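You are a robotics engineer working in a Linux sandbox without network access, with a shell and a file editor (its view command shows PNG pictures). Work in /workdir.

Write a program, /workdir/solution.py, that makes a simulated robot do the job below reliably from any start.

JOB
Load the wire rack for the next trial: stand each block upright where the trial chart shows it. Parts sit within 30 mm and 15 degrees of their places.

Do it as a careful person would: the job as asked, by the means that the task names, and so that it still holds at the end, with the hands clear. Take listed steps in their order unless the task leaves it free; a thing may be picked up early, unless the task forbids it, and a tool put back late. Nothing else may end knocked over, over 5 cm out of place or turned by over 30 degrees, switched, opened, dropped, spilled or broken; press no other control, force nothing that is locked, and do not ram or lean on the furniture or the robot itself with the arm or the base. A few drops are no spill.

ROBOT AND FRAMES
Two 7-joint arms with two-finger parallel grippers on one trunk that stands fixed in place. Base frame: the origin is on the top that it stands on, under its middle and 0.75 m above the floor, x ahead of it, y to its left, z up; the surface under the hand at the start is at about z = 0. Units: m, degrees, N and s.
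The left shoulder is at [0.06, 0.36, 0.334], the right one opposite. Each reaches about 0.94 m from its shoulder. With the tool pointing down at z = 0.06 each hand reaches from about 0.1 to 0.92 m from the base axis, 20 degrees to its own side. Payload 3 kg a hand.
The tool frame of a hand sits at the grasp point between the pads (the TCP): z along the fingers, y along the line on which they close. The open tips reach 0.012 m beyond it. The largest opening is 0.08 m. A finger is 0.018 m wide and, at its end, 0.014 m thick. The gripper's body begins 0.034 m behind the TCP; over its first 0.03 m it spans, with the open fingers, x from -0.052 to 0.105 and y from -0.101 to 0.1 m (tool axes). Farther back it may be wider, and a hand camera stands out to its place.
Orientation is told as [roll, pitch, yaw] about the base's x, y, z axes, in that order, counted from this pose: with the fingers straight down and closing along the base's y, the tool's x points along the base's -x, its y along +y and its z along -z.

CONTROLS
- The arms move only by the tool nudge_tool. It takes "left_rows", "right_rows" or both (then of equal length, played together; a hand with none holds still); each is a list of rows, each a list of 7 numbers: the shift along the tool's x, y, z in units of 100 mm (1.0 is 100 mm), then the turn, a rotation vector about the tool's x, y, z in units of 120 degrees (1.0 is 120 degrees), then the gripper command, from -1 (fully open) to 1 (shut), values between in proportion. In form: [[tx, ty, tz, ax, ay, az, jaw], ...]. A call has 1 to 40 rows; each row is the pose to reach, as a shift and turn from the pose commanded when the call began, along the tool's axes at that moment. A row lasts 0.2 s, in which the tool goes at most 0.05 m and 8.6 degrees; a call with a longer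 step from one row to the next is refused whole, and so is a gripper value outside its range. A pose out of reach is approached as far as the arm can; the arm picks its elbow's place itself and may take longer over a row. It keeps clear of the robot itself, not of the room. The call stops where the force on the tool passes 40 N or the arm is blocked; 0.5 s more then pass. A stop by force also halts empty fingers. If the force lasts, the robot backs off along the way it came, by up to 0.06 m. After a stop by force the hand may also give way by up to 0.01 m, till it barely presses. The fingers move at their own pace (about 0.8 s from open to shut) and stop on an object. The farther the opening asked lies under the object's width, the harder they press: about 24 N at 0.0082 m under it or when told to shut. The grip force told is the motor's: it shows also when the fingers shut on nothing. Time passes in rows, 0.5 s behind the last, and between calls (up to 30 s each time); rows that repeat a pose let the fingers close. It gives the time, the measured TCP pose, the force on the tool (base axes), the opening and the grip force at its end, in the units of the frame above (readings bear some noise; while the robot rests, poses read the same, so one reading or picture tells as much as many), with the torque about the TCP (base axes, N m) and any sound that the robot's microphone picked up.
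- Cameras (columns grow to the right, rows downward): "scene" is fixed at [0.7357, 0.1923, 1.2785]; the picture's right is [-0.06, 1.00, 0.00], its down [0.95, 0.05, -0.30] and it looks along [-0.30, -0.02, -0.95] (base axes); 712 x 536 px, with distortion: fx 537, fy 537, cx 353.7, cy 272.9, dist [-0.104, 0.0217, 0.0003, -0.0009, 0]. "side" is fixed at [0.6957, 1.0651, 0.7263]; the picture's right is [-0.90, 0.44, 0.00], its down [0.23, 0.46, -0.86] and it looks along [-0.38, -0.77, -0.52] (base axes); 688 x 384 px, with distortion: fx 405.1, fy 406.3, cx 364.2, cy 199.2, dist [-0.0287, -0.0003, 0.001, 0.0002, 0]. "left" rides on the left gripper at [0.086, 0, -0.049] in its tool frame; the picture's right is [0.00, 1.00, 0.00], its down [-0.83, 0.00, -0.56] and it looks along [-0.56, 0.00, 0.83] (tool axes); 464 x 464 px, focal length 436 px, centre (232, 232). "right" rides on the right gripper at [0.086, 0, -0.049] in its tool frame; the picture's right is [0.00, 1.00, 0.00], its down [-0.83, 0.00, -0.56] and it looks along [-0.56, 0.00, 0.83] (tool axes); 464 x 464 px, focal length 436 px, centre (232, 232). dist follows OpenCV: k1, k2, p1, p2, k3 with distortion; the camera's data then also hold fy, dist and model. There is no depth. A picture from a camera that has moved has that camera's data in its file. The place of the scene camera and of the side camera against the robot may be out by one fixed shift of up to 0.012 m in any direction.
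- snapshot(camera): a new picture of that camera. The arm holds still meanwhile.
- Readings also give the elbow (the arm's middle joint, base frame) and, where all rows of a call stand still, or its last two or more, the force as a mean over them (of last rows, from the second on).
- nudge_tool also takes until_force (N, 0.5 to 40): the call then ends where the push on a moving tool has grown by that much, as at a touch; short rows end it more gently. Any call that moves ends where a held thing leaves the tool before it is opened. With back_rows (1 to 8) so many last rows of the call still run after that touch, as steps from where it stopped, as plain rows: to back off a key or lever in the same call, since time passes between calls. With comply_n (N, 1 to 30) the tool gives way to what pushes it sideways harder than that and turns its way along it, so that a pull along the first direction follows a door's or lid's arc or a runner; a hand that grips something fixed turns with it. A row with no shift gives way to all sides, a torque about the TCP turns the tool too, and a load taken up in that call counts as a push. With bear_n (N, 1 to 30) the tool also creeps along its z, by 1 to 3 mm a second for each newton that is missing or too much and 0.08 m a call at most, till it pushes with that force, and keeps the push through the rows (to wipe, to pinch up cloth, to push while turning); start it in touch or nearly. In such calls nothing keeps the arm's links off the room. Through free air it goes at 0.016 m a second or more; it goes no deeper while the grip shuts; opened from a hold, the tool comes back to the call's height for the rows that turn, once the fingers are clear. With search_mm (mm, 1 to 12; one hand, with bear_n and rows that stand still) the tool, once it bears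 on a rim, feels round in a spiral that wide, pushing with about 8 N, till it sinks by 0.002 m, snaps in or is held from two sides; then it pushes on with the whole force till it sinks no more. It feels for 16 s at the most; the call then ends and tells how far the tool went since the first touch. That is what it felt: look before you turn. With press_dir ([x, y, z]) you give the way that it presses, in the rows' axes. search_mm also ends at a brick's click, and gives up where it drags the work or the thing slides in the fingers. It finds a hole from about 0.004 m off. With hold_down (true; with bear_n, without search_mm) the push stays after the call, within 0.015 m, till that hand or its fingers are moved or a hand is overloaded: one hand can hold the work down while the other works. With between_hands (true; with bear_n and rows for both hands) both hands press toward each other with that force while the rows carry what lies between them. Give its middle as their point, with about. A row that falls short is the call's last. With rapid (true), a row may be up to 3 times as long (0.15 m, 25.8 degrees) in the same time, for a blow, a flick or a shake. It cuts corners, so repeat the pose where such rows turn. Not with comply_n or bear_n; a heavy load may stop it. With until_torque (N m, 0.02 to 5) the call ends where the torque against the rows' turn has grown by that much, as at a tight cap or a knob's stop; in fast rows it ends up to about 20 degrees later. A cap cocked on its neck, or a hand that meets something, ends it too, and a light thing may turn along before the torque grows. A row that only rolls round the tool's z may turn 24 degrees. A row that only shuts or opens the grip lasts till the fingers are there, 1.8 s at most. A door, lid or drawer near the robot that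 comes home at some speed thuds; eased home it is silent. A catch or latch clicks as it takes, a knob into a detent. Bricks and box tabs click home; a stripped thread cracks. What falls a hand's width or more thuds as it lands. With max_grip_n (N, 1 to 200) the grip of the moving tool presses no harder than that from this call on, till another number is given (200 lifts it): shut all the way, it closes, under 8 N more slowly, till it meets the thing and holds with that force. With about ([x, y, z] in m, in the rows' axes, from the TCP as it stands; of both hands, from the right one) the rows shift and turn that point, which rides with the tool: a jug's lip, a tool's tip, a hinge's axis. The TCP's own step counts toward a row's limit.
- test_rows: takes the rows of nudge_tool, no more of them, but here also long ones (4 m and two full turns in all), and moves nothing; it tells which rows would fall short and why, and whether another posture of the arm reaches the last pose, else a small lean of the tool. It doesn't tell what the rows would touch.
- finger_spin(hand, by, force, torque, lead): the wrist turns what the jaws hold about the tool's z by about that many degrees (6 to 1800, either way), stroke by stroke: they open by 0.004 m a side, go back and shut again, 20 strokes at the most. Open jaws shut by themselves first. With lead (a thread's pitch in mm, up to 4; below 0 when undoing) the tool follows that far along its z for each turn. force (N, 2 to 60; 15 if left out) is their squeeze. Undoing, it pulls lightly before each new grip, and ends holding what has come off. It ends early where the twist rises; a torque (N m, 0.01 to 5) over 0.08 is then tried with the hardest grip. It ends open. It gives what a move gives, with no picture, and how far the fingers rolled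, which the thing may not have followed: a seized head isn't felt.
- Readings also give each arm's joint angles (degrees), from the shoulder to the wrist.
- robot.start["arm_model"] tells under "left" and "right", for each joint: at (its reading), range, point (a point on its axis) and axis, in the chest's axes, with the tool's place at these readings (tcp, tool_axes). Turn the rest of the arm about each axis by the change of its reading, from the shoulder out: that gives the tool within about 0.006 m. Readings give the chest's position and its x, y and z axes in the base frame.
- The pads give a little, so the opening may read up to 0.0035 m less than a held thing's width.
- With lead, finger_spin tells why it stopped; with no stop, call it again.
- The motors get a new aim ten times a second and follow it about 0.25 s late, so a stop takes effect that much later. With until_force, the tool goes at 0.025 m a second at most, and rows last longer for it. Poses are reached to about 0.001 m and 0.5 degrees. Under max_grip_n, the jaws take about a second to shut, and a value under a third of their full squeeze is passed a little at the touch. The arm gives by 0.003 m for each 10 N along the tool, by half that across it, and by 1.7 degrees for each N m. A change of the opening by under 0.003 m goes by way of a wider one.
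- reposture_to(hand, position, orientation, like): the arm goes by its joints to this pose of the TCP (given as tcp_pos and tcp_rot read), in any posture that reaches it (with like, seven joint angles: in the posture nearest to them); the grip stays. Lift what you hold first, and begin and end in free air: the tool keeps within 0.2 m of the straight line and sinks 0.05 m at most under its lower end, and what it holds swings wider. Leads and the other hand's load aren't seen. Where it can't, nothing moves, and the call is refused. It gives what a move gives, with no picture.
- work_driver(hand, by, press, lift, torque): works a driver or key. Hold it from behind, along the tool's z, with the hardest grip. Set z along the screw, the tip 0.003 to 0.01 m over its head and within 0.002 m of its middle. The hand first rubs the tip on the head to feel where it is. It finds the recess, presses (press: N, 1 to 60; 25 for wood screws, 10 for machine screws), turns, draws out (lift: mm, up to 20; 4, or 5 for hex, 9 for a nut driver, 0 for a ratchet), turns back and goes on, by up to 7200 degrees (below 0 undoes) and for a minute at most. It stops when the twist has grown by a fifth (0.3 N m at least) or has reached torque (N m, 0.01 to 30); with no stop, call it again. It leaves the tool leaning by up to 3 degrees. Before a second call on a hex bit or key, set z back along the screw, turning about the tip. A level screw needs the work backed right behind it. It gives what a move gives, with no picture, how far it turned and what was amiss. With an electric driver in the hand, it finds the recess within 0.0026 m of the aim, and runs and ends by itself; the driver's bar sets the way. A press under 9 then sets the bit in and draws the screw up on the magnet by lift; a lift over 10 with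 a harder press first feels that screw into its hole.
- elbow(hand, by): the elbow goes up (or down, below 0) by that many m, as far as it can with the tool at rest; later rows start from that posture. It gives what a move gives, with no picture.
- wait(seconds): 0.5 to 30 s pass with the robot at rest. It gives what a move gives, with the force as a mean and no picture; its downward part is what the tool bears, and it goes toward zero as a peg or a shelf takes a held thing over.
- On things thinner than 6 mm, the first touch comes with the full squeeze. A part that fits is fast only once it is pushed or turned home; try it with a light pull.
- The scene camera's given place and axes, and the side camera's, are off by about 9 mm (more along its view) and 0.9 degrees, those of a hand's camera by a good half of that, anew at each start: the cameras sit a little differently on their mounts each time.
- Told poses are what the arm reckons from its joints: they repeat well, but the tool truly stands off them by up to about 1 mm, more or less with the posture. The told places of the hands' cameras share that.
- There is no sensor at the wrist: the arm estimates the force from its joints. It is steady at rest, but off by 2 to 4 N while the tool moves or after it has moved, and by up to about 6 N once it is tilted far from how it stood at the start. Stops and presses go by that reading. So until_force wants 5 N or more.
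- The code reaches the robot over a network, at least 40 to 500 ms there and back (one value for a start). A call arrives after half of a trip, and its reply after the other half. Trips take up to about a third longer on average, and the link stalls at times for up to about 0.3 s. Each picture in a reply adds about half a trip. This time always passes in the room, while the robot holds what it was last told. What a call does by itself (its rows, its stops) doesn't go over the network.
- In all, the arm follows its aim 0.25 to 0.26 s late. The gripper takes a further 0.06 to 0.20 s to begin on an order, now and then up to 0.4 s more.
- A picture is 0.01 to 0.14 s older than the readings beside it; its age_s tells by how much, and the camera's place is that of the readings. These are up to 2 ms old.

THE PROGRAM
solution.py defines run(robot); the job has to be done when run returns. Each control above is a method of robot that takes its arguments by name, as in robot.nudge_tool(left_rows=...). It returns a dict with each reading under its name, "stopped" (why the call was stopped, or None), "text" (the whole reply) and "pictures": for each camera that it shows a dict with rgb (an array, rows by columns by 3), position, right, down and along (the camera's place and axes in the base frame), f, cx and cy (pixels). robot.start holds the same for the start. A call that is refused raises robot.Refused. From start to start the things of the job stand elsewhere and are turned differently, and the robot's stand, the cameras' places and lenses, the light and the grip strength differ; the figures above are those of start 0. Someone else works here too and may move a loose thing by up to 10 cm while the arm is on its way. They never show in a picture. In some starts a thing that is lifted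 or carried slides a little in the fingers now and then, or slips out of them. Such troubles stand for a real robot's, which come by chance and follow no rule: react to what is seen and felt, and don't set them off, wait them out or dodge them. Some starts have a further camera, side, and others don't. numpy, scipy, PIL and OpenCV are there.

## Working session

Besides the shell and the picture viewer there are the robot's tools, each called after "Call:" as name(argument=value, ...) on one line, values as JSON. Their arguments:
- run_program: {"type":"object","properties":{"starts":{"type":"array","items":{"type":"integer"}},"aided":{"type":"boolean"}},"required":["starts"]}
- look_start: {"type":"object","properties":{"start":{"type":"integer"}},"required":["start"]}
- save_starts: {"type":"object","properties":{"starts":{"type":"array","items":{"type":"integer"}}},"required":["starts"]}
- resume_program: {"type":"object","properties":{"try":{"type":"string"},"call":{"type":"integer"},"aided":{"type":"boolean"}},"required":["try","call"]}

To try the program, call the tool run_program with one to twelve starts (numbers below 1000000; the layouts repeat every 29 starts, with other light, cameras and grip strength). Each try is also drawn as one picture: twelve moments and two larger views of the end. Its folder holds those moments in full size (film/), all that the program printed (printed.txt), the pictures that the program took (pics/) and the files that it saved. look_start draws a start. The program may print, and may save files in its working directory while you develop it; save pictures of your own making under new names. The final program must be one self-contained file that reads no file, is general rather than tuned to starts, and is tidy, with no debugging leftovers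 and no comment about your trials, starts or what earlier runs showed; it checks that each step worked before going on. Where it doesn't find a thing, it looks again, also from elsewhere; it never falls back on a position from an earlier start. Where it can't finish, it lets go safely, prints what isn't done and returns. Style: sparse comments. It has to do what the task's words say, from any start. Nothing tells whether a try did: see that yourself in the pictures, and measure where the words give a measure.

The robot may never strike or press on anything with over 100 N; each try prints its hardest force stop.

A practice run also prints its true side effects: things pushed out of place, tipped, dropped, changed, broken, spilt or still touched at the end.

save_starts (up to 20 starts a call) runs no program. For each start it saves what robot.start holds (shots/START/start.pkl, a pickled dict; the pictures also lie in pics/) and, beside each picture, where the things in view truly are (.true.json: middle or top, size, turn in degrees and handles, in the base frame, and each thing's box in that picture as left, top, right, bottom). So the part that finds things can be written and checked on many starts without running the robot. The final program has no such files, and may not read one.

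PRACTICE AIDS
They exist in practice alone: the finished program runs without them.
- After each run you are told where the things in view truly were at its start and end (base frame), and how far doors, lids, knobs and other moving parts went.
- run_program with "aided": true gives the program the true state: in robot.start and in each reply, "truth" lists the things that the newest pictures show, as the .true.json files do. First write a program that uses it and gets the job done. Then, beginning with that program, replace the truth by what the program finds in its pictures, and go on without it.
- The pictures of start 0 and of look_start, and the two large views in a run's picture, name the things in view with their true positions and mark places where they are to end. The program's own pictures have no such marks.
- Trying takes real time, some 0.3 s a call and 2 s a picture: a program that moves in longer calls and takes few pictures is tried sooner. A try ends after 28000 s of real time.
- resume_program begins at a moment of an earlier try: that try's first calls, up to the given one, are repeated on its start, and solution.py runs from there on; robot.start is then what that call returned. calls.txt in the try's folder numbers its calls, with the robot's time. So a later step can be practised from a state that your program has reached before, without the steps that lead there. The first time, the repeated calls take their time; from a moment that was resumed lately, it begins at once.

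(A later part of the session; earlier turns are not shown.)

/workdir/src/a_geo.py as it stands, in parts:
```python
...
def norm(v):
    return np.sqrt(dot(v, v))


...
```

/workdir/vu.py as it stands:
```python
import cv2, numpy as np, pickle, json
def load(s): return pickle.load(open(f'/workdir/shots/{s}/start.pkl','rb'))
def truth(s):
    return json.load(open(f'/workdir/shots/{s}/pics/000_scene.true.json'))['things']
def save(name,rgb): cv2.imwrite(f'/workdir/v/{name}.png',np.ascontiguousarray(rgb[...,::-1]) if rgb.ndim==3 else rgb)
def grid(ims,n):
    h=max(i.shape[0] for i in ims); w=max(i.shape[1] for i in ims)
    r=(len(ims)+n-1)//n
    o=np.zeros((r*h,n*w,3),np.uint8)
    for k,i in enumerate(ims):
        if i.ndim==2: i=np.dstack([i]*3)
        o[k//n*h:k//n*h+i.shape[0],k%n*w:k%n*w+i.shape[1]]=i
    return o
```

```bash
cd /workdir; cat harness.py dev.py sub.py rec.py lg.sh; cat t43.py t67.py t68.py; ls runs
```

```text
import sys,os,time
sys.path.insert(0,'/workdir')
from rec import *
class J(Job):
    def log(s,*a): print(s.body.robot.n,f"t{s.body.state['time_s']:.0f}",*a,file=s.body.robot.log)
    def dev(s,tag,arm,*a):
        if tag=='down': s.log('  down',round(a[0]*1000,1),s.body.gap(arm))
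        else: s.dev_hand=tag; s.body.view(arm); s.dev_hand=None
    def carry_out(s,p,d,*a):
        s.log(f"== {p.block.slot}{p.arm.name[0]} lean {angle_between(p.load.axes[:,2],-UP):.0f}{'' if d.place.level is not TABLE else ' staging'} price {p.price} from {p.block.centre.round(3)} cpu {time.process_time():.0f}"); super().carry_out(p,d,*a)
    def review(s,*a):
        s.log('review',*a); super().review(*a); s.log(' reviewed',len(s.blocks),s.unfilled(),s.rack.place.round(3))
    def refit(s,b,views):
        r=super().refit(b,views)
        if r is None: s.log('  gone',b.slot,b.centre.round(3))
        return r
def run(robot):
    r=Rec(robot); j=J(r); r.job=j; import dev
    dev.print=lambda *a:j.log('  !!',*a)
    try:
        u=j.work()
        for a in j.arms: j.park(a)
        print('undone',j.unfilled(),'moves',sum(j.moves.values()),'mishaps',sum(j.mishaps.values()),f'cpu {time.process_time():.0f}')
    except Exception: j.log(traceback.format_exc()); print('EXC')
import glob,os,sys,time
for _f in sorted(glob.glob('/workdir/src/*.py')): exec(compile(open(_f).read(),_f,'exec'))
from vu import load,truth,save,grid,pickle,json
np.set_printoptions(precision=4,suppress=True,linewidth=170)
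def views_of(path,s,scene=False):
    S=pickle.load(open(path,'rb')); d=load(s%29); arms=[Arm(h,d) for h in SIDES]
    mounts={c:np.zeros(6) for c in('left','right','scene')}; V=[]
    for c,r in S:
        if c=='scene' and not scene: continue
        st=r['state']; balls=[];boxes=[]
        for A in arms:
            q=A.posture(st[A.name+'_joint angles']); balls+=list(zip(A.balls(*A.frames(q)),BALL_RADII)); boxes+=[b.carried(*A.tool(q)) for b in A.hand(st[A.name+'_finger_gap'])]+A.column
        V.append(View(c,r['pictures'][c],mounts[c],balls,boxes))
    return V,mounts
def true_blocks(s):
    return [Block(t['centre'],turn('z',t['yaw']),TABLE,np.array(t['size'])/2) for t in truth(s%29) if t['name']=='block']
def draw(v,boxes,fx=1,lines=()):
    im=cv2.resize(v.rgb.astype(np.uint8),None,fx=fx,fy=fx,interpolation=cv2.INTER_CUBIC)
    def px(p): return tuple((((p+0.5)*fx-0.5)*16).round().astype(int).tolist())
    for b in boxes:
        u,d=v.project(b.corners()); f=faces_seen(b.local(v.pose()[0]),b.half)
        if d.min()>0.02:
            for i,j in EDGES[f>0]: cv2.line(im,px(u[i]),px(u[j]),(255,0,255),1,cv2.LINE_AA,4)
    for L in lines:
        u,d=v.project(np.array(L))
        for i in range(len(u)-1):
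            if d[i:i+2].min()>0.02: cv2.line(im,px(u[i]),px(u[i+1]),(255,0,0),1,cv2.LINE_AA,4)
    return im
def yaw_of(b): return np.degrees(np.arctan2(b.axes[1,0],b.axes[0,0]))
def compare(b,T):
    k=np.argmin([norm(t.centre-b.centre) for t in T]); t=T[k]
    return k,((b.centre-t.centre)*1000).round(1),round((yaw_of(b)-yaw_of(t)+45)%90-45,1)
def sub(path,old,new,n=1):
    path='/workdir/src/'+[f for f in __import__('os').listdir('/workdir/src') if f.startswith(path)][0]
    s=open(path).read(); assert s.count(old)>=1,(path,old); open(path,'w').write(s.replace(old,new) if n==0 else s.replace(old,new,n))
# development harness: records views and calls
from dev import *
import traceback
class Rec:
    def __init__(s,robot): s.r=robot; s.start=robot.start; s.Refused=robot.Refused; s.job=None; s.log=open('log.txt','w',buffering=1); s.state=robot.start; s.n=0
    def __getattr__(s,name):
        def f(**k):
            r=getattr(s.r,name)(**k); s.n+=1
            caller=[fr.name for fr in traceback.extract_stack()[:-1] if '/src/' in fr.filename and not fr.name.startswith('<')]
            if name=='snapshot':
                c=k['camera']; pic=dict(r['pictures'][c]); pic['png']=cv2.imencode('.png',pic.pop('rgb'))[1].tobytes(); J=s.job
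                rec=dict(n=s.n,camera=c,pic=pic,state={a:b for a,b in s.state.items() if a not in('pictures','arm_model','truth')},mounts={a:b.copy() for a,b in J.body.mounts.items()},truth=r.get('truth'),tag=(['-']+[c for c in caller if c not in('view','look','look_at')])[-1],callers=caller,
                    blocks=[(b.centre,b.axes,b.half,getattr(b,'slot',None),-1 if b.level is TABLE else int(np.argmin([abs(b.level.centre[2]-x.centre[2]) for x in J.rack.shelves]))) for b in J.blocks],rack=J.rack and J.rack.place,chart=J.chart and J.chart.place,hand=getattr(J,'dev_hand',None))
                with open('views.pkl','ab') as o: pickle.dump(rec,o)
            else:
                before=s.state; s.state=r; short=False
                if name=='nudge_tool':
                    h='left' if 'left_rows' in k else 'right'; R=turn('xyz',before[h+'_tcp_rot'])@TOOL_DOWN
                    short=norm(before[h+'_tcp_pos']+R@k[h+'_rows'][-1][:3]/10-r[h+"_tcp_pos"])>0.006
                if k.get('until_force',99)<7 and r['stopped'] and 'as was asked' in r['stopped']: pass
                elif r['stopped'] or short: print(s.n,name,caller[-3:],{a:b for a,b in k.items() if 'rows' not in a},(r['stopped'] or [l for l in r['text'].split('\n') if 'reach' in l or 'short' in l] or 'short')[:110],file=s.log)
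            return r
        return f
def records(path):
    out=[]
    with open(path+'/views.pkl','rb') as f:
        while True:
            try: out.append(pickle.load(f))
            except EOFError: return out
def rgb_of(r): return cv2.imdecode(np.frombuffer(r['pic']['png'],np.uint8),1)
_d=load(0)
class Fake:
    start=_d
def view_of(r,mounts=None):
    b=Body(Fake); b.state=r['state']; b.mounts=mounts or r['mounts']
    class R_:
        def snapshot(s,camera): return {'pictures':{camera:{**r['pic'],'rgb':rgb_of(r)}}}
    b.robot=R_(); v=b.view(b.arms[r['camera']]); v.body=b; v.arm=b.arms[r['camera']]; return v
def all_true(s):
    T=[]
    for f in glob.glob(f'/workdir/shots/{s%29}/pics/*.true.json'):
        for t in json.load(open(f))['things']:
            if t['name']=='block' and all(norm(np.array(t['centre'])-c)>0.01 for c in T): T.append(np.array(t['centre']))
    return np.array(T)
grep -h '^[0-9]* t[0-9]' runs/$1/log.txt | grep -v ' down ' | sed 's/The block for //; s/price//; s/lean //; s/ cpu.*//; s/ of the//; s/ shelf//; s/stopped in row.*hand)://; s/array//; s/  */ /g; s/, / /g; s/it is not seen where it should be/unseen/' | cut -c1-90
from t29 import *
from sim import Sim
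def job_of(r,s):
    j=Job(Sim(s%29)); j.rack,j.chart,j.blocks=scene_of(r); return j
def tr(r): return [t for t in r['truth'] if t['name']=='block']
def cases(runs):
  for run in runs:
    R=records(run); s=int(run.split('start')[1])
    for r in R:
        if r['tag'] not in('take','deliver') or r['hand']: continue
        v=view_of(r); j=job_of(r,s); p,Rr=v.body.pose(v.arm)
        T=tr(r)
        if not T: continue
        b=min(j.blocks,key=lambda b:angle_between(b.centre-v.origin,v.told_axes[:,2])+100*norm(b.centre-p))
        C=np.array([t['centre'] for t in T]); t=T[norm(C-b.centre).argmin()]
        yield s,r,v,j,b,t
if __name__=='__main__':
  ims=[]; E=[]
  for s,r,v,j,b,t in cases(sorted(glob.glob('runs/013*'))):
        n=j.refit(b,[v]); e0=norm(b.centre-t['centre']); e1=norm(n.centre-t['centre']) if n else -1
        E.append((e0,e1))
        if e0<0.03 and (not n or e1>0.004):
            print(s,r['n'],r['tag'],b.slot,b.centre.round(3),f'{e0*1000:.1f} -> {e1*1000:.1f}', n and ((n.centre-t['centre'])*1000).round(0))
            ims.append(cv2.putText(cv2.resize(draw(v,[n or b]),(280,280),interpolation=cv2.INTER_AREA)[::-1,::-1].copy(),f"{s} {r['n']} {e0*1000:.0f}>{e1*1000:.0f}",(3,15),0,0.5,(0,255,0),1))
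  E=np.array(E); print(len(E),np.percentile(E*1000,[50,75,90,95],axis=0).round(1)); save('a',grid(ims[:30],6))
from t43 import *
def survey_runs(): return [r for r in sorted(glob.glob('runs/009*'))+sorted(glob.glob('runs/013*'))+sorted(glob.glob('runs/014*')) if os.path.exists(r+'/views.pkl')]
def overview_of(A):
    R=[]
    for r in A:
        if r['tag']!='overview': break
        R.append(r)
    return R
def truth12(R):
    T={}
    for r in R:
        for t in tr(r): T[tuple(t['size'])+tuple(np.round(t['centre'],2))]=t
    full=[tr(r) for r in R if len(tr(r))==12]
    return full[0] if full else all_truth_list(R)
def all_truth_list(R):
    return None
if __name__=='__main__':
  D=[]
  for run in survey_runs()[int(sys.argv[1])::2]:
    s=int(run.split('start')[1]); A=records(run); R=overview_of(A); from sim import all_truth
    T=all_truth(s%29); C=np.array([t['centre'] for t in T])
    for r in R:
        for t in tr(r): C[norm(C-t['centre']).argmin()]=t['centre']
    m={h:np.zeros(6) for h in SIDES}; V=[view_of(r,m) for r in R]; calibrate(V,m); j=Job(Sim(s%29))
    P=propose(Outliner(V,2),TABLE,TABLE_SPOTS,*resting_poses(TABLE,0),20); j.accept(V,P); refine(V,j.blocks,reaches=(5,4,3,2,2),mounts=m)
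    first={int(norm(C-b.centre).argmin()) for b in j.blocks if norm(C-b.centre).min()<0.01}
    r=A[len(R)+1]; j.rack,j.chart=Rack(*r['rack']),Chart(*r['chart']); j.furnish()
    P=list(j.proposals(V,(0,90))); out=[]
    for b in P:
        f,sh=refine(V,[b],j.blocks); d=norm(C-b.centre)
        if j.fits_in(b): out.append((round(float(f[0]*sh[0]/(sh[0]+0.15)),2),int(d.argmin()) if d.min()<0.01 else 'x' if d.min()>0.04 else 'n','' if b.upright() else 'L',b.centre.round(2).tolist()))
    print(run[5:],len(j.blocks),'missing',sorted(set(range(12))-first),' '.join(f"{o[1]}{o[2]}:{o[0]}"+(str(o[3]).replace(' ','') if o[1]=='x' and o[0]>0.5 else '') for o in sorted(out,key=lambda o:-o[0])[:7]),flush=True)
    D.append((run,s,len(R),m,C,[t['yaw'] for t in T],r['rack'],r['chart']))
  pickle.dump(D,open(f't67_{sys.argv[1]}.pkl','wb'))
from t67 import *
D=pickle.load(open('t67_0.pkl','rb'))+pickle.load(open('t67_1.pkl','rb'))
def load_case(d):
    run,s,n,m,C,Y,rp,cp=d; A=records(run); V=[view_of(r,m) for r in A[:n]]; j=Job(Sim(s%29)); j.rack,j.chart=Rack(*rp),Chart(*cp)
    j.blocks=[Block(c-0.001*UP,turn('z',y),TABLE if c[2]<0.1 else j.rack.shelves[1]) for c,y in zip(C,Y)]
    return j,V,A
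if __name__=='__main__':
  ims=[]
  for d in D:
    j,V,A=load_case(d); o=Outliner(V,2); out=[]
    for k in (8,10):
        b=j.blocks[k]; sc=o.score(b.centre[None],b.axes)[0]; t=b.turned(); f,sh=refine(V,[t],j.besides(b))
        out.append(f"{k}: {b.centre[:2].round(2)} score {sc:.2f} found {f[0]:.2f} shown {sh[0]:.1f}")
        if (d[1],k) in ((33,10),(62,10),(68,8)):
            n=0
            for v in V:
                if v.sees(b.centre[None])[0] and n<8:
                    p=v.project(b.centre)[0]; ims.append(cv2.resize(cv2.getRectSubPix(v.rgb.astype(np.uint8),(110,110),tuple(map(float,p))),(170,170))); n+=1
            ims+=[np.zeros((170,170,3),np.uint8)]*(8-n)
    others=[o.score(b.centre[None],b.axes)[0] for k,b in enumerate(j.blocks) if k not in(7,8,10)]
    P=propose(o,TABLE,TABLE_SPOTS,*resting_poses(TABLE,0),20)
    print(d[0][5:],*out,f'| others min {min(others):.2f}; 20th {o.score(P[-1].centre[None],P[-1].axes)[0]:.2f}')
  save('a',grid(ims,8))
002_start4
004_start0
005_start0
006_start0
006_start11
006_start13
006_start3
006_start5
006_start9
007_start0
007_start1
007_start11
007_start5
008_start0
008_start11
008_start13
008_start3
009_start30
009_start31
009_start33
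009_start36
009_start37
009_start39
009_start43
010_start13
011_start0
012_start0
013_start13
013_start44
013_start59
013_start61
014_start44
014_start62
014_start64
014_start65
014_start66
014_start67
014_start68
014_start70
```

```bash
cd /workdir; cat t69.py t70.py; cat t29.py | head -40; cat sim.py
```

```text
from t67 import *
from sim import all_truth
rows=[]
for run in survey_runs()[7:][int(sys.argv[1])::2]:
    s=int(run.split('start')[1]); A=records(run); j0=job_of(A[20],s); m=A[-1]['mounts']; j0.look_at=lambda *a:[]
    j0.read_chart([view_of(r,m) for r in A[:20] if r['tag']=='read_chart'])
    sizes=[tuple(t['size']) for t in all_truth(s%29)]; cases={}; start=0
    for i,r in enumerate(A):
        if r['tag'] in('check','take','deliver'): start=i+1
        if r['tag']!='inspect': continue
        eye=np.array(r['pic']['position']); al=np.array(r['pic']['along']); B=[(k,b) for k,b in enumerate(r['blocks']) if b[3] is None]
        k,b=min(B,key=lambda b:angle_between(b[1][0]-eye,al)); cases[(start,)+tuple(b[0].round(3))]=(start,i,k)
    for start,i,k in cases.values():
        r=A[i]; j=job_of(r,s); b=j.blocks[k]; R=[q for q in A[start:i+1] if norm(np.array(q['pic']['position'])-b.centre)<0.8][-16:]; V=[view_of(q,r['mounts']) for q in R]
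        refine(V,[b],j.screens(b),(4,3,2,2))
        close=[v for v in V if norm(v.origin-b.centre)<0.3]; t=b.turned()
        fa,sa=refine(V,[b.turned()],j.besides(b),(2,)); fc,sc=refine(close,[t],j.screens(b),(5,4,4),anchor=b)
        known=j.study(b,V)
        if not known.any(): continue
        T=tr(r); d=[norm(t['centre']-b.centre) for t in T]; ok=min(d+[9])<0.012
        like=[max(L.both_ways(b)) for L in j0.labels]; mis=[L.mismatch(b) for L in j0.labels]
        rows.append(dict(s=s,n=r['n'],ok=ok,d=min(d+[9]),c=b.centre,up=b.upright(),fa=fa[0],fc=fc[0],sc=sc[0],tint=tint(b.sides),like=like,mis=mis,tints=[L.tint for L in j0.labels],sharp=np.sort(known)[2],ims=[p.image for p in sorted(b.sides,key=lambda p:-p.sharpness)[:2]]))
pickle.dump(rows,open(f't69_{sys.argv[1]}.pkl','wb'))
from dev import *
R=pickle.load(open('t69_0.pkl','rb'))+pickle.load(open('t69_1.pkl','rb'))
for r in R:
    k=r['k']=int(np.argmin(r['mis'])); r['hue']=angle_between(r['tint'][:3],r['tints'][k][:3]); r['sat']=norm(r['tint'][:3])/norm(r['tints'][k][:3])
for k in range(12):
    G=[r for r in R if r['ok'] and r['k']==k]; f=lambda key,sg=1:np.sort([sg*key(r) for r in G])[:3].round(2)*sg
    print(k,len(G),'fa',f(lambda r:r['fa']),'fc',f(lambda r:r['fc']),'like',f(lambda r:r['like'][k]),'mis',f(lambda r:r['mis'][k],-1),*(('hue',f(lambda r:r['hue'],-1).round(),'sat',f(lambda r:r['sat'])) if k not in(3,8,10) else ('chroma',f(lambda r:norm(r['tint'][:3]),-1))))
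for r in R:
    if not r['ok']: print(r['s'],r['n'],r['c'].round(2),'U' if r['up'] else 'L',f"d {r['d']:.3f} fa {r['fa']:.2f} fc {r['fc']:.2f} k {r['k']} like {r['like'][r['k']]:.2f} mis {r['mis'][r['k']]:.2f} hue {r['hue']:.0f} chroma {norm(r['tint'][:3]):.2f}")
from rec import *
def scene_of(r):
    rack=Rack(*r['rack']); B=[]
    for c,a,h,slot,l in r['blocks']:
        b=Block(c,a,TABLE if l<0 else rack.shelves[l],h); b.slot=slot; B.append(b)
    return rack,Chart(*r['chart']),B
def full_truth(R):
    return next([t for t in r['truth'] if t['name']=='block'] for r in R if sum(t['name']=='block' for t in r['truth'])==12)
if __name__=='__main__':
  D=[]
  for run in sorted(glob.glob('runs/009*')):
    if not os.path.exists(run+'/views.pkl'): continue
    R=records(run); m=R[-1]['mounts']; rack,chart,B=scene_of(R[-1]); V=[view_of(r,m) for r in R if r['tag']!='shelf_views']
    T=full_truth(R); C=np.array([t['centre'] for t in T])
    tiles=[Panel(0.015,0.018) for _ in TILES]
    for v in V:
        for t,at in zip(tiles,chart.world(TILES)): t.study(Box(at,chart.axes),v,B+[rack])
    S={}
    for b in B:
        sides=[Panel(0.02,0.03) for _ in range(4)]
        for v in V:
            for p,f in zip(sides,side_frames(b)): p.study(f,v,[o for o in B if o is not b]+rack.boxes())
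        S[norm(C-b.centre).argmin()]=[(p.sharpness,p.image) for p in sides]
    tags=[r['tag'] for r in R]
    print(run,len(B),len(S),'err',max(norm(C-b.centre).min() for b in B).round(4),{t:tags.count(t) for t in set(tags)},min(t.sharpness for t in tiles).round(1),np.sort([sorted(s[0] for s in S[k])[2] for k in S])[:3].round(1))
    D.append(([t.image for t in tiles],S))
  pickle.dump(D,open('labels.pkl','wb'))
  ims=[]
  for tiles,S in D:
    for k in range(12):
        two=sorted(S[k],key=lambda s:-s[0])[:2]; im=np.zeros((62,114,3),np.uint8)
        im[:36,:30]=tiles[k]; im[:60,31:71]=two[0][1][:60,:40]; im[:60,72:112]=two[1][1][:60,:40]; ims.append(cv2.resize(im,None,fx=1.4,fy=1.4))
  save('a',grid(ims,12))
# kinematic stand-in for the robot, to check the planner alone
from rec import *
class Sim:
    class Refused(Exception): pass
    def __init__(s,start):
        s.start=load(start); s.arms={h:Arm(h,s.start) for h in SIDES}; s.q={h:s.arms[h].posture(s.start[h+'_joint angles']) for h in SIDES}; s.gap={h:0.08 for h in SIDES}; s.t=0
        s.start={**s.start,**s.reply()}
    def reply(s):
        r={'stopped':None,'time_s':s.t}
        for h,A in s.arms.items():
            p,R=A.tool(s.q[h]); r[h+'_tcp_pos']=p; r[h+'_tcp_rot']=Rotation.from_matrix(R@TOOL_DOWN).as_euler('xyz',degrees=True)
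            r[h+'_joint angles']=(np.degrees(s.q[h])-[0,0,0,0,0,180,0])*A.signs; r[h+'_finger_gap']=s.gap[h]; r[h+'_force']=[0,0,0]
        return r
    def nudge_tool(s,**k):
        h='left' if 'left_rows' in k else 'right'; rows=np.array(k[h+'_rows']); A=s.arms[h]; p,R=A.tool(s.q[h]); q=s.q[h][None]
        assert len(rows)<=40 and norm(np.diff(np.vstack([np.zeros(3),rows[:,:3]]),axis=0)).max()<=0.5
        for r in rows:
            p1,R1=p+R@r[:3]/10,R@from_rotvec(np.radians(r[3:6]*120)); p0,R0=A.tool(q[0]); w=to_rotvec(R1@R0.T)
            for t in (0.5,1,1): q=A.step(q,p0+(p1-p0)*t,from_rotvec(w*t)@R0)
        s.q[h]=q[0]; s.gap[h]=max(0.04*(1-rows[-1,6]),0.052); s.t+=1+0.2*len(rows); return s.reply()
    def elbow(s,hand,by):
        A=s.arms[hand]; q=s.q[hand][None]; p,R=A.tool(q); z=A.elbow_height(q)+by
        for _ in range(200):
            h=A.elbow_height(q)
            if (z-h)*np.sign(by)<0.005: break
            rise=(A.elbow_height(q[:,None]+1e-3*np.eye(7))-h[:,None])/1e-3
            q=A.step(q+0.02*unit(A.step(q,p,R,unit(rise)*np.sign(by))-A.step(q,p,R)),p,R)
        s.q[hand]=q[0]; s.t+=2; return s.reply()
Y0=[.201,.101,.051,.001,.201,.301,.001,.001,.101,.001,.201,.401,.101,.051,.401,.201,.001,None,.201,.001,.001,.151,.101,.001,.201,.101,None,.051,None]
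def all_truth(s):
    best=[]
    for f in glob.glob(f'/workdir/shots/{s}/pics/*.true.json'):
        T=[t for t in json.load(open(f))['things'] if t['name']=='block']
        if len(T)>len(best): best=T
    return best
class Dry(Job):
    def survey(s):
        T=all_truth(s.n); y=Y0[s.n] or round(T[7]['centre'][1]-0.149,3)
        for a in s.arms: s.rise(a)
        for a in s.arms[::-1]: s.park(a)
        s.rack=Rack(0.523,y,0.7)
        for i,t in enumerate(T):
            lv=TABLE if t['centre'][2]<0.1 else s.rack.shelves[1]; x,yy,_=lv.local(t['centre'])
            b=Block(lv.world((x,yy,BLOCK_HALF[2])),lv.axes@turn('z',t['yaw']),lv); b.slot=i; s.blocks.append(b)
            if i not in(5,7,11):
                near=np.argsort([-b.turned('z',90*k).axes[0,0] for k in range(4)])[:2]
                b.numbered=[k!=2 if 2 in near else k in near for k in range(4)]
        s.chart=Chart(0.57,y-0.502,-123); s.furnish(); s.out=[]
        s.body.view=lambda arm:None
        return True
    def check(s,*a): pass
    def review(s,*a): s.out.append('R')
    def carry_out(s,p,d,*a):
        s.out.append(f"{p.block.slot}{p.arm.name[0]}{angle_between(p.load.axes[:,2],-UP):.0f}{'' if d.place.level is not TABLE else '*'}{'!'*int(p.price>=1)}"); super().carry_out(p,d,*a)
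if __name__=='__main__':
    import dev; dev.refine=lambda *a,**k:None
    for n in map(int,sys.argv[1:]):
        t=time.time(); r=Sim(n); j=Dry(r); j.n=n
        try: j.work()
        except Exception as e: print('EXC',traceback.format_exc()[-300:])
        print(n,round(j.rack.centre[1],2),sum(j.in_place(b) for b in j.blocks),len(j.blocks),f'cpu {time.time()-t:.0f} t {r.t:.0f}',' '.join(j.out),[b.slot for b in j.blocks if b.slot not in(5,7,11) and b.axes[0,0]<-0.7],flush=True)
```

```bash
cd /workdir; export OMP_NUM_THREADS=1; python t70.py; python - <<'E'
from dev import *
R=pickle.load(open('t69_0.pkl','rb'))+pickle.load(open('t69_1.pkl','rb'))
seen=set()
for r in R:
    if r['s'] in seen: continue
    seen.add(r['s']); print(r['s'],[round(float(norm(t[:3])),2) for t in r['tints']])
for k in range(12):
    G=[r for r in R if r['ok'] and np.argmin(r['mis'])==k]
    print(k,'chroma',np.sort([norm(r['tint'][:3]) for r in G]).round(2),'light',np.sort([r['tint'][3] for r in G]).round(2)[[0,-1]], 'chart light',np.mean([r['tints'][k][3] for r in G]).round(2))
E
```

```text
0 12 fa [0.71 0.78 0.8 ] fc [0.72 0.8  0.81] like [0.86 0.86 0.88] mis [-0.71 -0.74 -0.74] hue [65. 60. 41.] sat [0.15 0.15 0.16]
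1 15 fa [0.8  0.82 0.84] fc [0.8  0.81 0.83] like [0.83 0.83 0.83] mis [-0.74 -0.79 -0.79] hue [7. 6. 6.] sat [0.65 0.67 0.68]
2 16 fa [0.62 0.66 0.69] fc [0.68 0.74 0.83] like [0.6  0.67 0.76] mis [-0.58 -0.6  -0.62] hue [8. 5. 4.] sat [0.56 0.61 0.64]
3 15 fa [0.73 0.8  0.85] fc [0.76 0.81 0.82] like [0.46 0.85 0.85] mis [-0.36 -0.81 -0.83] chroma [0.21 0.17 0.16]
4 18 fa [0.73 0.77 0.78] fc [0.75 0.9  0.92] like [0.83 0.84 0.84] mis [-0.74 -0.79 -0.8 ] hue [9. 6. 6.] sat [0.62 0.71 0.74]
5 12 fa [0.82 0.84 0.85] fc [0.81 0.84 0.84] like [0.55 0.55 0.55] mis [-0.38 -0.4  -0.41] hue [53. 41. 34.] sat [0.18 0.22 0.22]
6 17 fa [0.76 0.77 0.78] fc [0.77 0.83 0.83] like [0.92 0.93 0.93] mis [-0.9 -0.9 -0.9] hue [7. 7. 6.] sat [0.8  0.82 0.83]
7 11 fa [0.74 0.77 0.83] fc [0.64 0.69 0.73] like [0.55 0.55 0.55] mis [-0.37 -0.45 -0.47] hue [5. 4. 3.] sat [0.59 0.7  0.72]
8 19 fa [0.59 0.65 0.67] fc [0.6  0.65 0.68] like [0.38 0.81 0.83] mis [-0.22 -0.59 -0.83] chroma [0.46 0.2  0.16]
9 12 fa [0.8  0.82 0.83] fc [0.84 0.85 0.85] like [0.66 0.73 0.73] mis [-0.51 -0.62 -0.65] hue [10.  6.  6.] sat [0.52 0.68 0.73]
10 16 fa [0.67 0.67 0.68] fc [0.66 0.7  0.72] like [0.94 0.94 0.94] mis [-0.92 -0.93 -0.94] chroma [0.14 0.13 0.1 ]
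11 15 fa [0.72 0.83 0.83] fc [0.79 0.81 0.86] like [0.55 0.55 0.55] mis [-0.49 -0.5  -0.51] hue [7. 4. 4.] sat [0.74 0.77 0.79]
59 95 [0.18 0.43 0.05] U d 0.079 fa 0.80 fc 0.36 k 10 like 0.42 mis -0.42 hue 24 chroma 0.03
44 643 [ 0.53 -0.64  0.03] L d 0.700 fa 0.52 fc 0.41 k 10 like 0.80 mis -0.66 hue 127 chroma 0.35
44 739 [ 0.64 -0.41  0.03] L d 0.492 fa 0.24 fc 0.23 k 5 like 0.55 mis -0.29 hue 54 chroma 0.00
44 753 [0.49 0.04 0.45] L d 0.122 fa 0.49 fc 0.39 k 5 like 0.55 mis -0.25 hue 90 chroma 0.03
44 794 [ 0.53 -0.64  0.03] L d 0.661 fa 0.61 fc 0.74 k 10 like 0.77 mis -0.61 hue 129 chroma 0.39
44 960 [ 0.68 -0.61  0.05] U d 0.691 fa 0.44 fc 0.54 k 5 like 0.55 mis -0.36 hue 56 chroma 0.06
44 987 [ 0.55 -0.25  0.05] U d 0.316 fa 0.42 fc 0.47 k 10 like 0.59 mis -0.59 hue 45 chroma 0.06
44 1047 [ 0.47 -0.    0.48] L d 0.169 fa 0.32 fc 0.37 k 8 like 0.45 mis -0.44 hue 42 chroma 0.07
44 1098 [0.51 0.35 0.44] L d 0.098 fa 0.56 fc 0.68 k 10 like 0.67 mis -0.52 hue 129 chroma 0.35
44 1100 [0.49 0.37 0.48] L d 0.124 fa 0.54 fc 0.53 k 5 like 0.55 mis -0.39 hue 58 chroma 0.30
44 1135 [0.48 0.21 0.47] U d 0.072 fa 0.77 fc 0.78 k 1 like 0.50 mis -0.48 hue 3 chroma 0.94
44 1187 [ 0.52 -0.01  0.45] L d 0.067 fa 0.71 fc 0.59 k 10 like 0.62 mis -0.52 hue 39 chroma 0.28
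64 68 [0.5  0.16 0.27] U d 0.019 fa 0.78 fc 0.69 k 7 like 0.55 mis -0.54 hue 0 chroma 0.95
68 55 [0.53 0.12 0.47] U d 0.305 fa 0.34 fc 0.26 k 10 like 0.56 mis -0.36 hue 4 chroma 0.12
68 60 [ 0.53 -0.64  0.03] L d 0.522 fa 0.53 fc 0.41 k 10 like 0.85 mis -0.71 hue 8 chroma 0.43
68 377 [0.44 0.51 0.03] L d 0.065 fa 0.52 fc 0.58 k 10 like 0.41 mis -0.40 hue 117 chroma 0.01
68 426 [0.54 0.15 0.06] U d 0.201 fa 0.56 fc 0.62 k 5 like 0.55 mis -0.36 hue 51 chroma 0.14
61 79 [0.5  0.16 0.27] U d 0.021 fa 0.58 fc 0.77 k 7 like 0.55 mis -0.54 hue 1 chroma 0.94
62 51 [ 0.53 -0.64  0.03] L d 0.517 fa 0.51 fc 0.47 k 10 like 0.81 mis -0.69 hue 11 chroma 0.35
65 139 [ 0.3  -0.13  0.05] U d 0.054 fa 0.50 fc 0.56 k 5 like 0.55 mis -0.41 hue 15 chroma 0.25
65 235 [0.23 0.27 0.05] U d 0.033 fa 0.64 fc 0.69 k 5 like 0.55 mis -0.29 hue 18 chroma 0.02
65 286 [0.48 0.14 0.48] L d 0.485 fa 0.45 fc 0.44 k 5 like 0.55 mis -0.28 hue 36 chroma 0.05
65 420 [ 0.53 -0.19  0.44] L d 0.187 fa 0.46 fc 0.55 k 10 like 0.67 mis -0.64 hue 162 chroma 0.10
65 422 [ 0.66 -0.63  0.03] L d 0.338 fa 0.29 fc 0.27 k 10 like 0.34 mis -0.33 hue 43 chroma 0.05
65 437 [0.43 0.32 0.03] L d 0.070 fa 0.56 fc 0.69 k 3 like 0.52 mis -0.52 hue 1 chroma 0.06
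65 476 [0.49 0.17 0.47] L d 0.377 fa 0.49 fc 0.59 k 5 like 0.55 mis -0.32 hue 47 chroma 0.05
65 563 [0.57 0.15 0.46] U d 0.355 fa 0.43 fc 0.31 k 10 like 0.72 mis -0.65 hue 171 chroma 0.08
65 567 [ 0.26 -0.25  0.03] L d 0.060 fa 0.19 fc 0.18 k 5 like 0.55 mis -0.27 hue 29 chroma 0.04
65 614 [ 0.5  -0.16  0.46] L d 0.200 fa 0.38 fc 0.23 k 10 like 0.37 mis -0.35 hue 24 chroma 0.02
65 767 [0.56 0.14 0.46] U d 0.351 fa 0.51 fc 0.39 k 10 like 0.57 mis -0.46 hue 166 chroma 0.14
65 769 [ 0.48 -0.18  0.48] L d 0.220 fa 0.45 fc 0.57 k 5 like 0.55 mis -0.36 hue 49 chroma 0.13
65 916 [0.48 0.06 0.47] U d 0.055 fa 0.57 fc 0.42 k 1 like 0.89 mis -0.88 hue 1 chroma 0.85
65 918 [ 0.48 -0.12  0.47] U d 0.061 fa 0.53 fc 0.59 k 3 like 0.61 mis -0.57 hue 1 chroma 0.11
65 1007 [0.38 0.74 0.03] L d 0.340 fa 0.40 fc 0.57 k 8 like 0.37 mis -0.36 hue 10 chroma 0.14
65 1298 [ 0.58 -0.42  0.05] U d 0.234 fa 0.36 fc 0.44 k 10 like 0.34 mis -0.34 hue 33 chroma 0.04
65 1394 [0.58 0.55 0.03] L d 0.417 fa 0.15 fc 0.18 k 8 like 0.28 mis -0.17 hue 169 chroma 0.26
65 1396 [0.57 0.48 0.05] U d 0.348 fa 0.21 fc 0.29 k 11 like 0.55 mis -0.16 hue 34 chroma 0.25
65 1446 [ 0.57 -0.49  0.06] L d 0.411 fa 0.42 fc 0.55 k 10 like 0.37 mis -0.37 hue 48 chroma 0.03
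13 [0.45, 0.88, 0.96, 0.04, 0.87, 0.46, 0.88, 0.96, 0.01, 0.9, 0.01, 0.92]
59 [0.45, 0.85, 0.97, 0.06, 0.84, 0.47, 0.85, 0.98, 0.02, 0.86, 0.02, 0.89]
44 [0.46, 0.88, 0.95, 0.03, 0.87, 0.46, 0.87, 0.94, 0.02, 0.91, 0.02, 0.91]
64 [0.46, 0.87, 0.96, 0.04, 0.87, 0.46, 0.87, 0.96, 0.01, 0.9, 0.01, 0.91]
66 [0.42, 0.94, 0.9, 0.05, 0.9, 0.42, 0.91, 0.9, 0.08, 0.98, 0.08, 0.99]
68 [0.5, 0.8, 1.03, 0.12, 0.81, 0.5, 0.82, 1.03, 0.07, 0.79, 0.08, 0.81]
61 [0.46, 0.86, 0.96, 0.03, 0.86, 0.46, 0.88, 0.95, 0.01, 0.9, 0.01, 0.92]
62 [0.47, 0.87, 0.96, 0.04, 0.87, 0.47, 0.87, 0.95, 0.0, 0.89, 0.0, 0.9]
65 [0.5, 0.78, 1.02, 0.1, 0.82, 0.51, 0.84, 1.02, 0.07, 0.8, 0.07, 0.82]
67 [0.41, 0.97, 0.88, 0.08, 0.92, 0.41, 0.93, 0.88, 0.11, 1.0, 0.11, 1.02]
70 [0.43, 0.82, 0.94, 0.03, 0.84, 0.45, 0.87, 0.94, 0.02, 0.85, 0.02, 0.9]
0 chroma [0.07 0.07 0.07 0.1  0.1  0.11 0.13 0.2  0.22 0.23 0.24 0.24] light [0.89 1.08] chart light 1.1
1 chroma [0.55 0.56 0.58 0.72 0.73 0.76 0.81 0.82 0.83 0.86 0.88 0.88 0.88 0.96 1.02] light [1.13 1.27] chart light 1.26
2 chroma [0.53 0.61 0.61 0.61 0.62 0.67 0.69 0.73 0.75 0.77 0.81 0.83 0.92 1.03 1.04 1.06] light [1.11 1.28] chart light 1.27
3 chroma [0.02 0.05 0.05 0.05 0.05 0.06 0.06 0.07 0.07 0.09 0.11 0.12 0.16 0.17 0.21] light [0.91 1.15] chart light 0.99
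4 chroma [0.54 0.62 0.66 0.67 0.67 0.68 0.72 0.74 0.76 0.78 0.79 0.79 0.81 0.85 0.89 0.92 0.96 1.02] light [1.17 1.27] chart light 1.24
5 chroma [0.08 0.1  0.1  0.13 0.13 0.15 0.15 0.17 0.19 0.2  0.25 0.3 ] light [0.9  1.11] chart light 1.09
6 chroma [0.69 0.7  0.72 0.74 0.74 0.75 0.76 0.78 0.82 0.83 0.84 0.86 0.94 0.96 1.01 1.02 1.02] light [1.14 1.26] chart light 1.25
7 chroma [0.61 0.67 0.72 0.74 0.85 0.96 1.01 1.01 1.06 1.07 1.13] light [1.13 1.3 ] chart light 1.25
8 chroma [0.01 0.02 0.02 0.03 0.04 0.04 0.04 0.04 0.05 0.05 0.06 0.07 0.09 0.09 0.13 0.15 0.16 0.2  0.46] light [0.99 1.28] chart light 1.26
9 chroma [0.52 0.54 0.63 0.68 0.68 0.71 0.73 0.74 0.76 0.84 0.86 0.88] light [1.08 1.19] chart light 1.2
10 chroma [0.01 0.01 0.01 0.03 0.03 0.03 0.04 0.04 0.06 0.06 0.06 0.06 0.1  0.1  0.13 0.14] light [1.17 1.26] chart light 1.27
11 chroma [0.68 0.7  0.72 0.74 0.75 0.76 0.81 0.81 0.82 0.84 0.86 0.88 0.97 1.07 1.09] light [1.08 1.22] chart light 1.19
```

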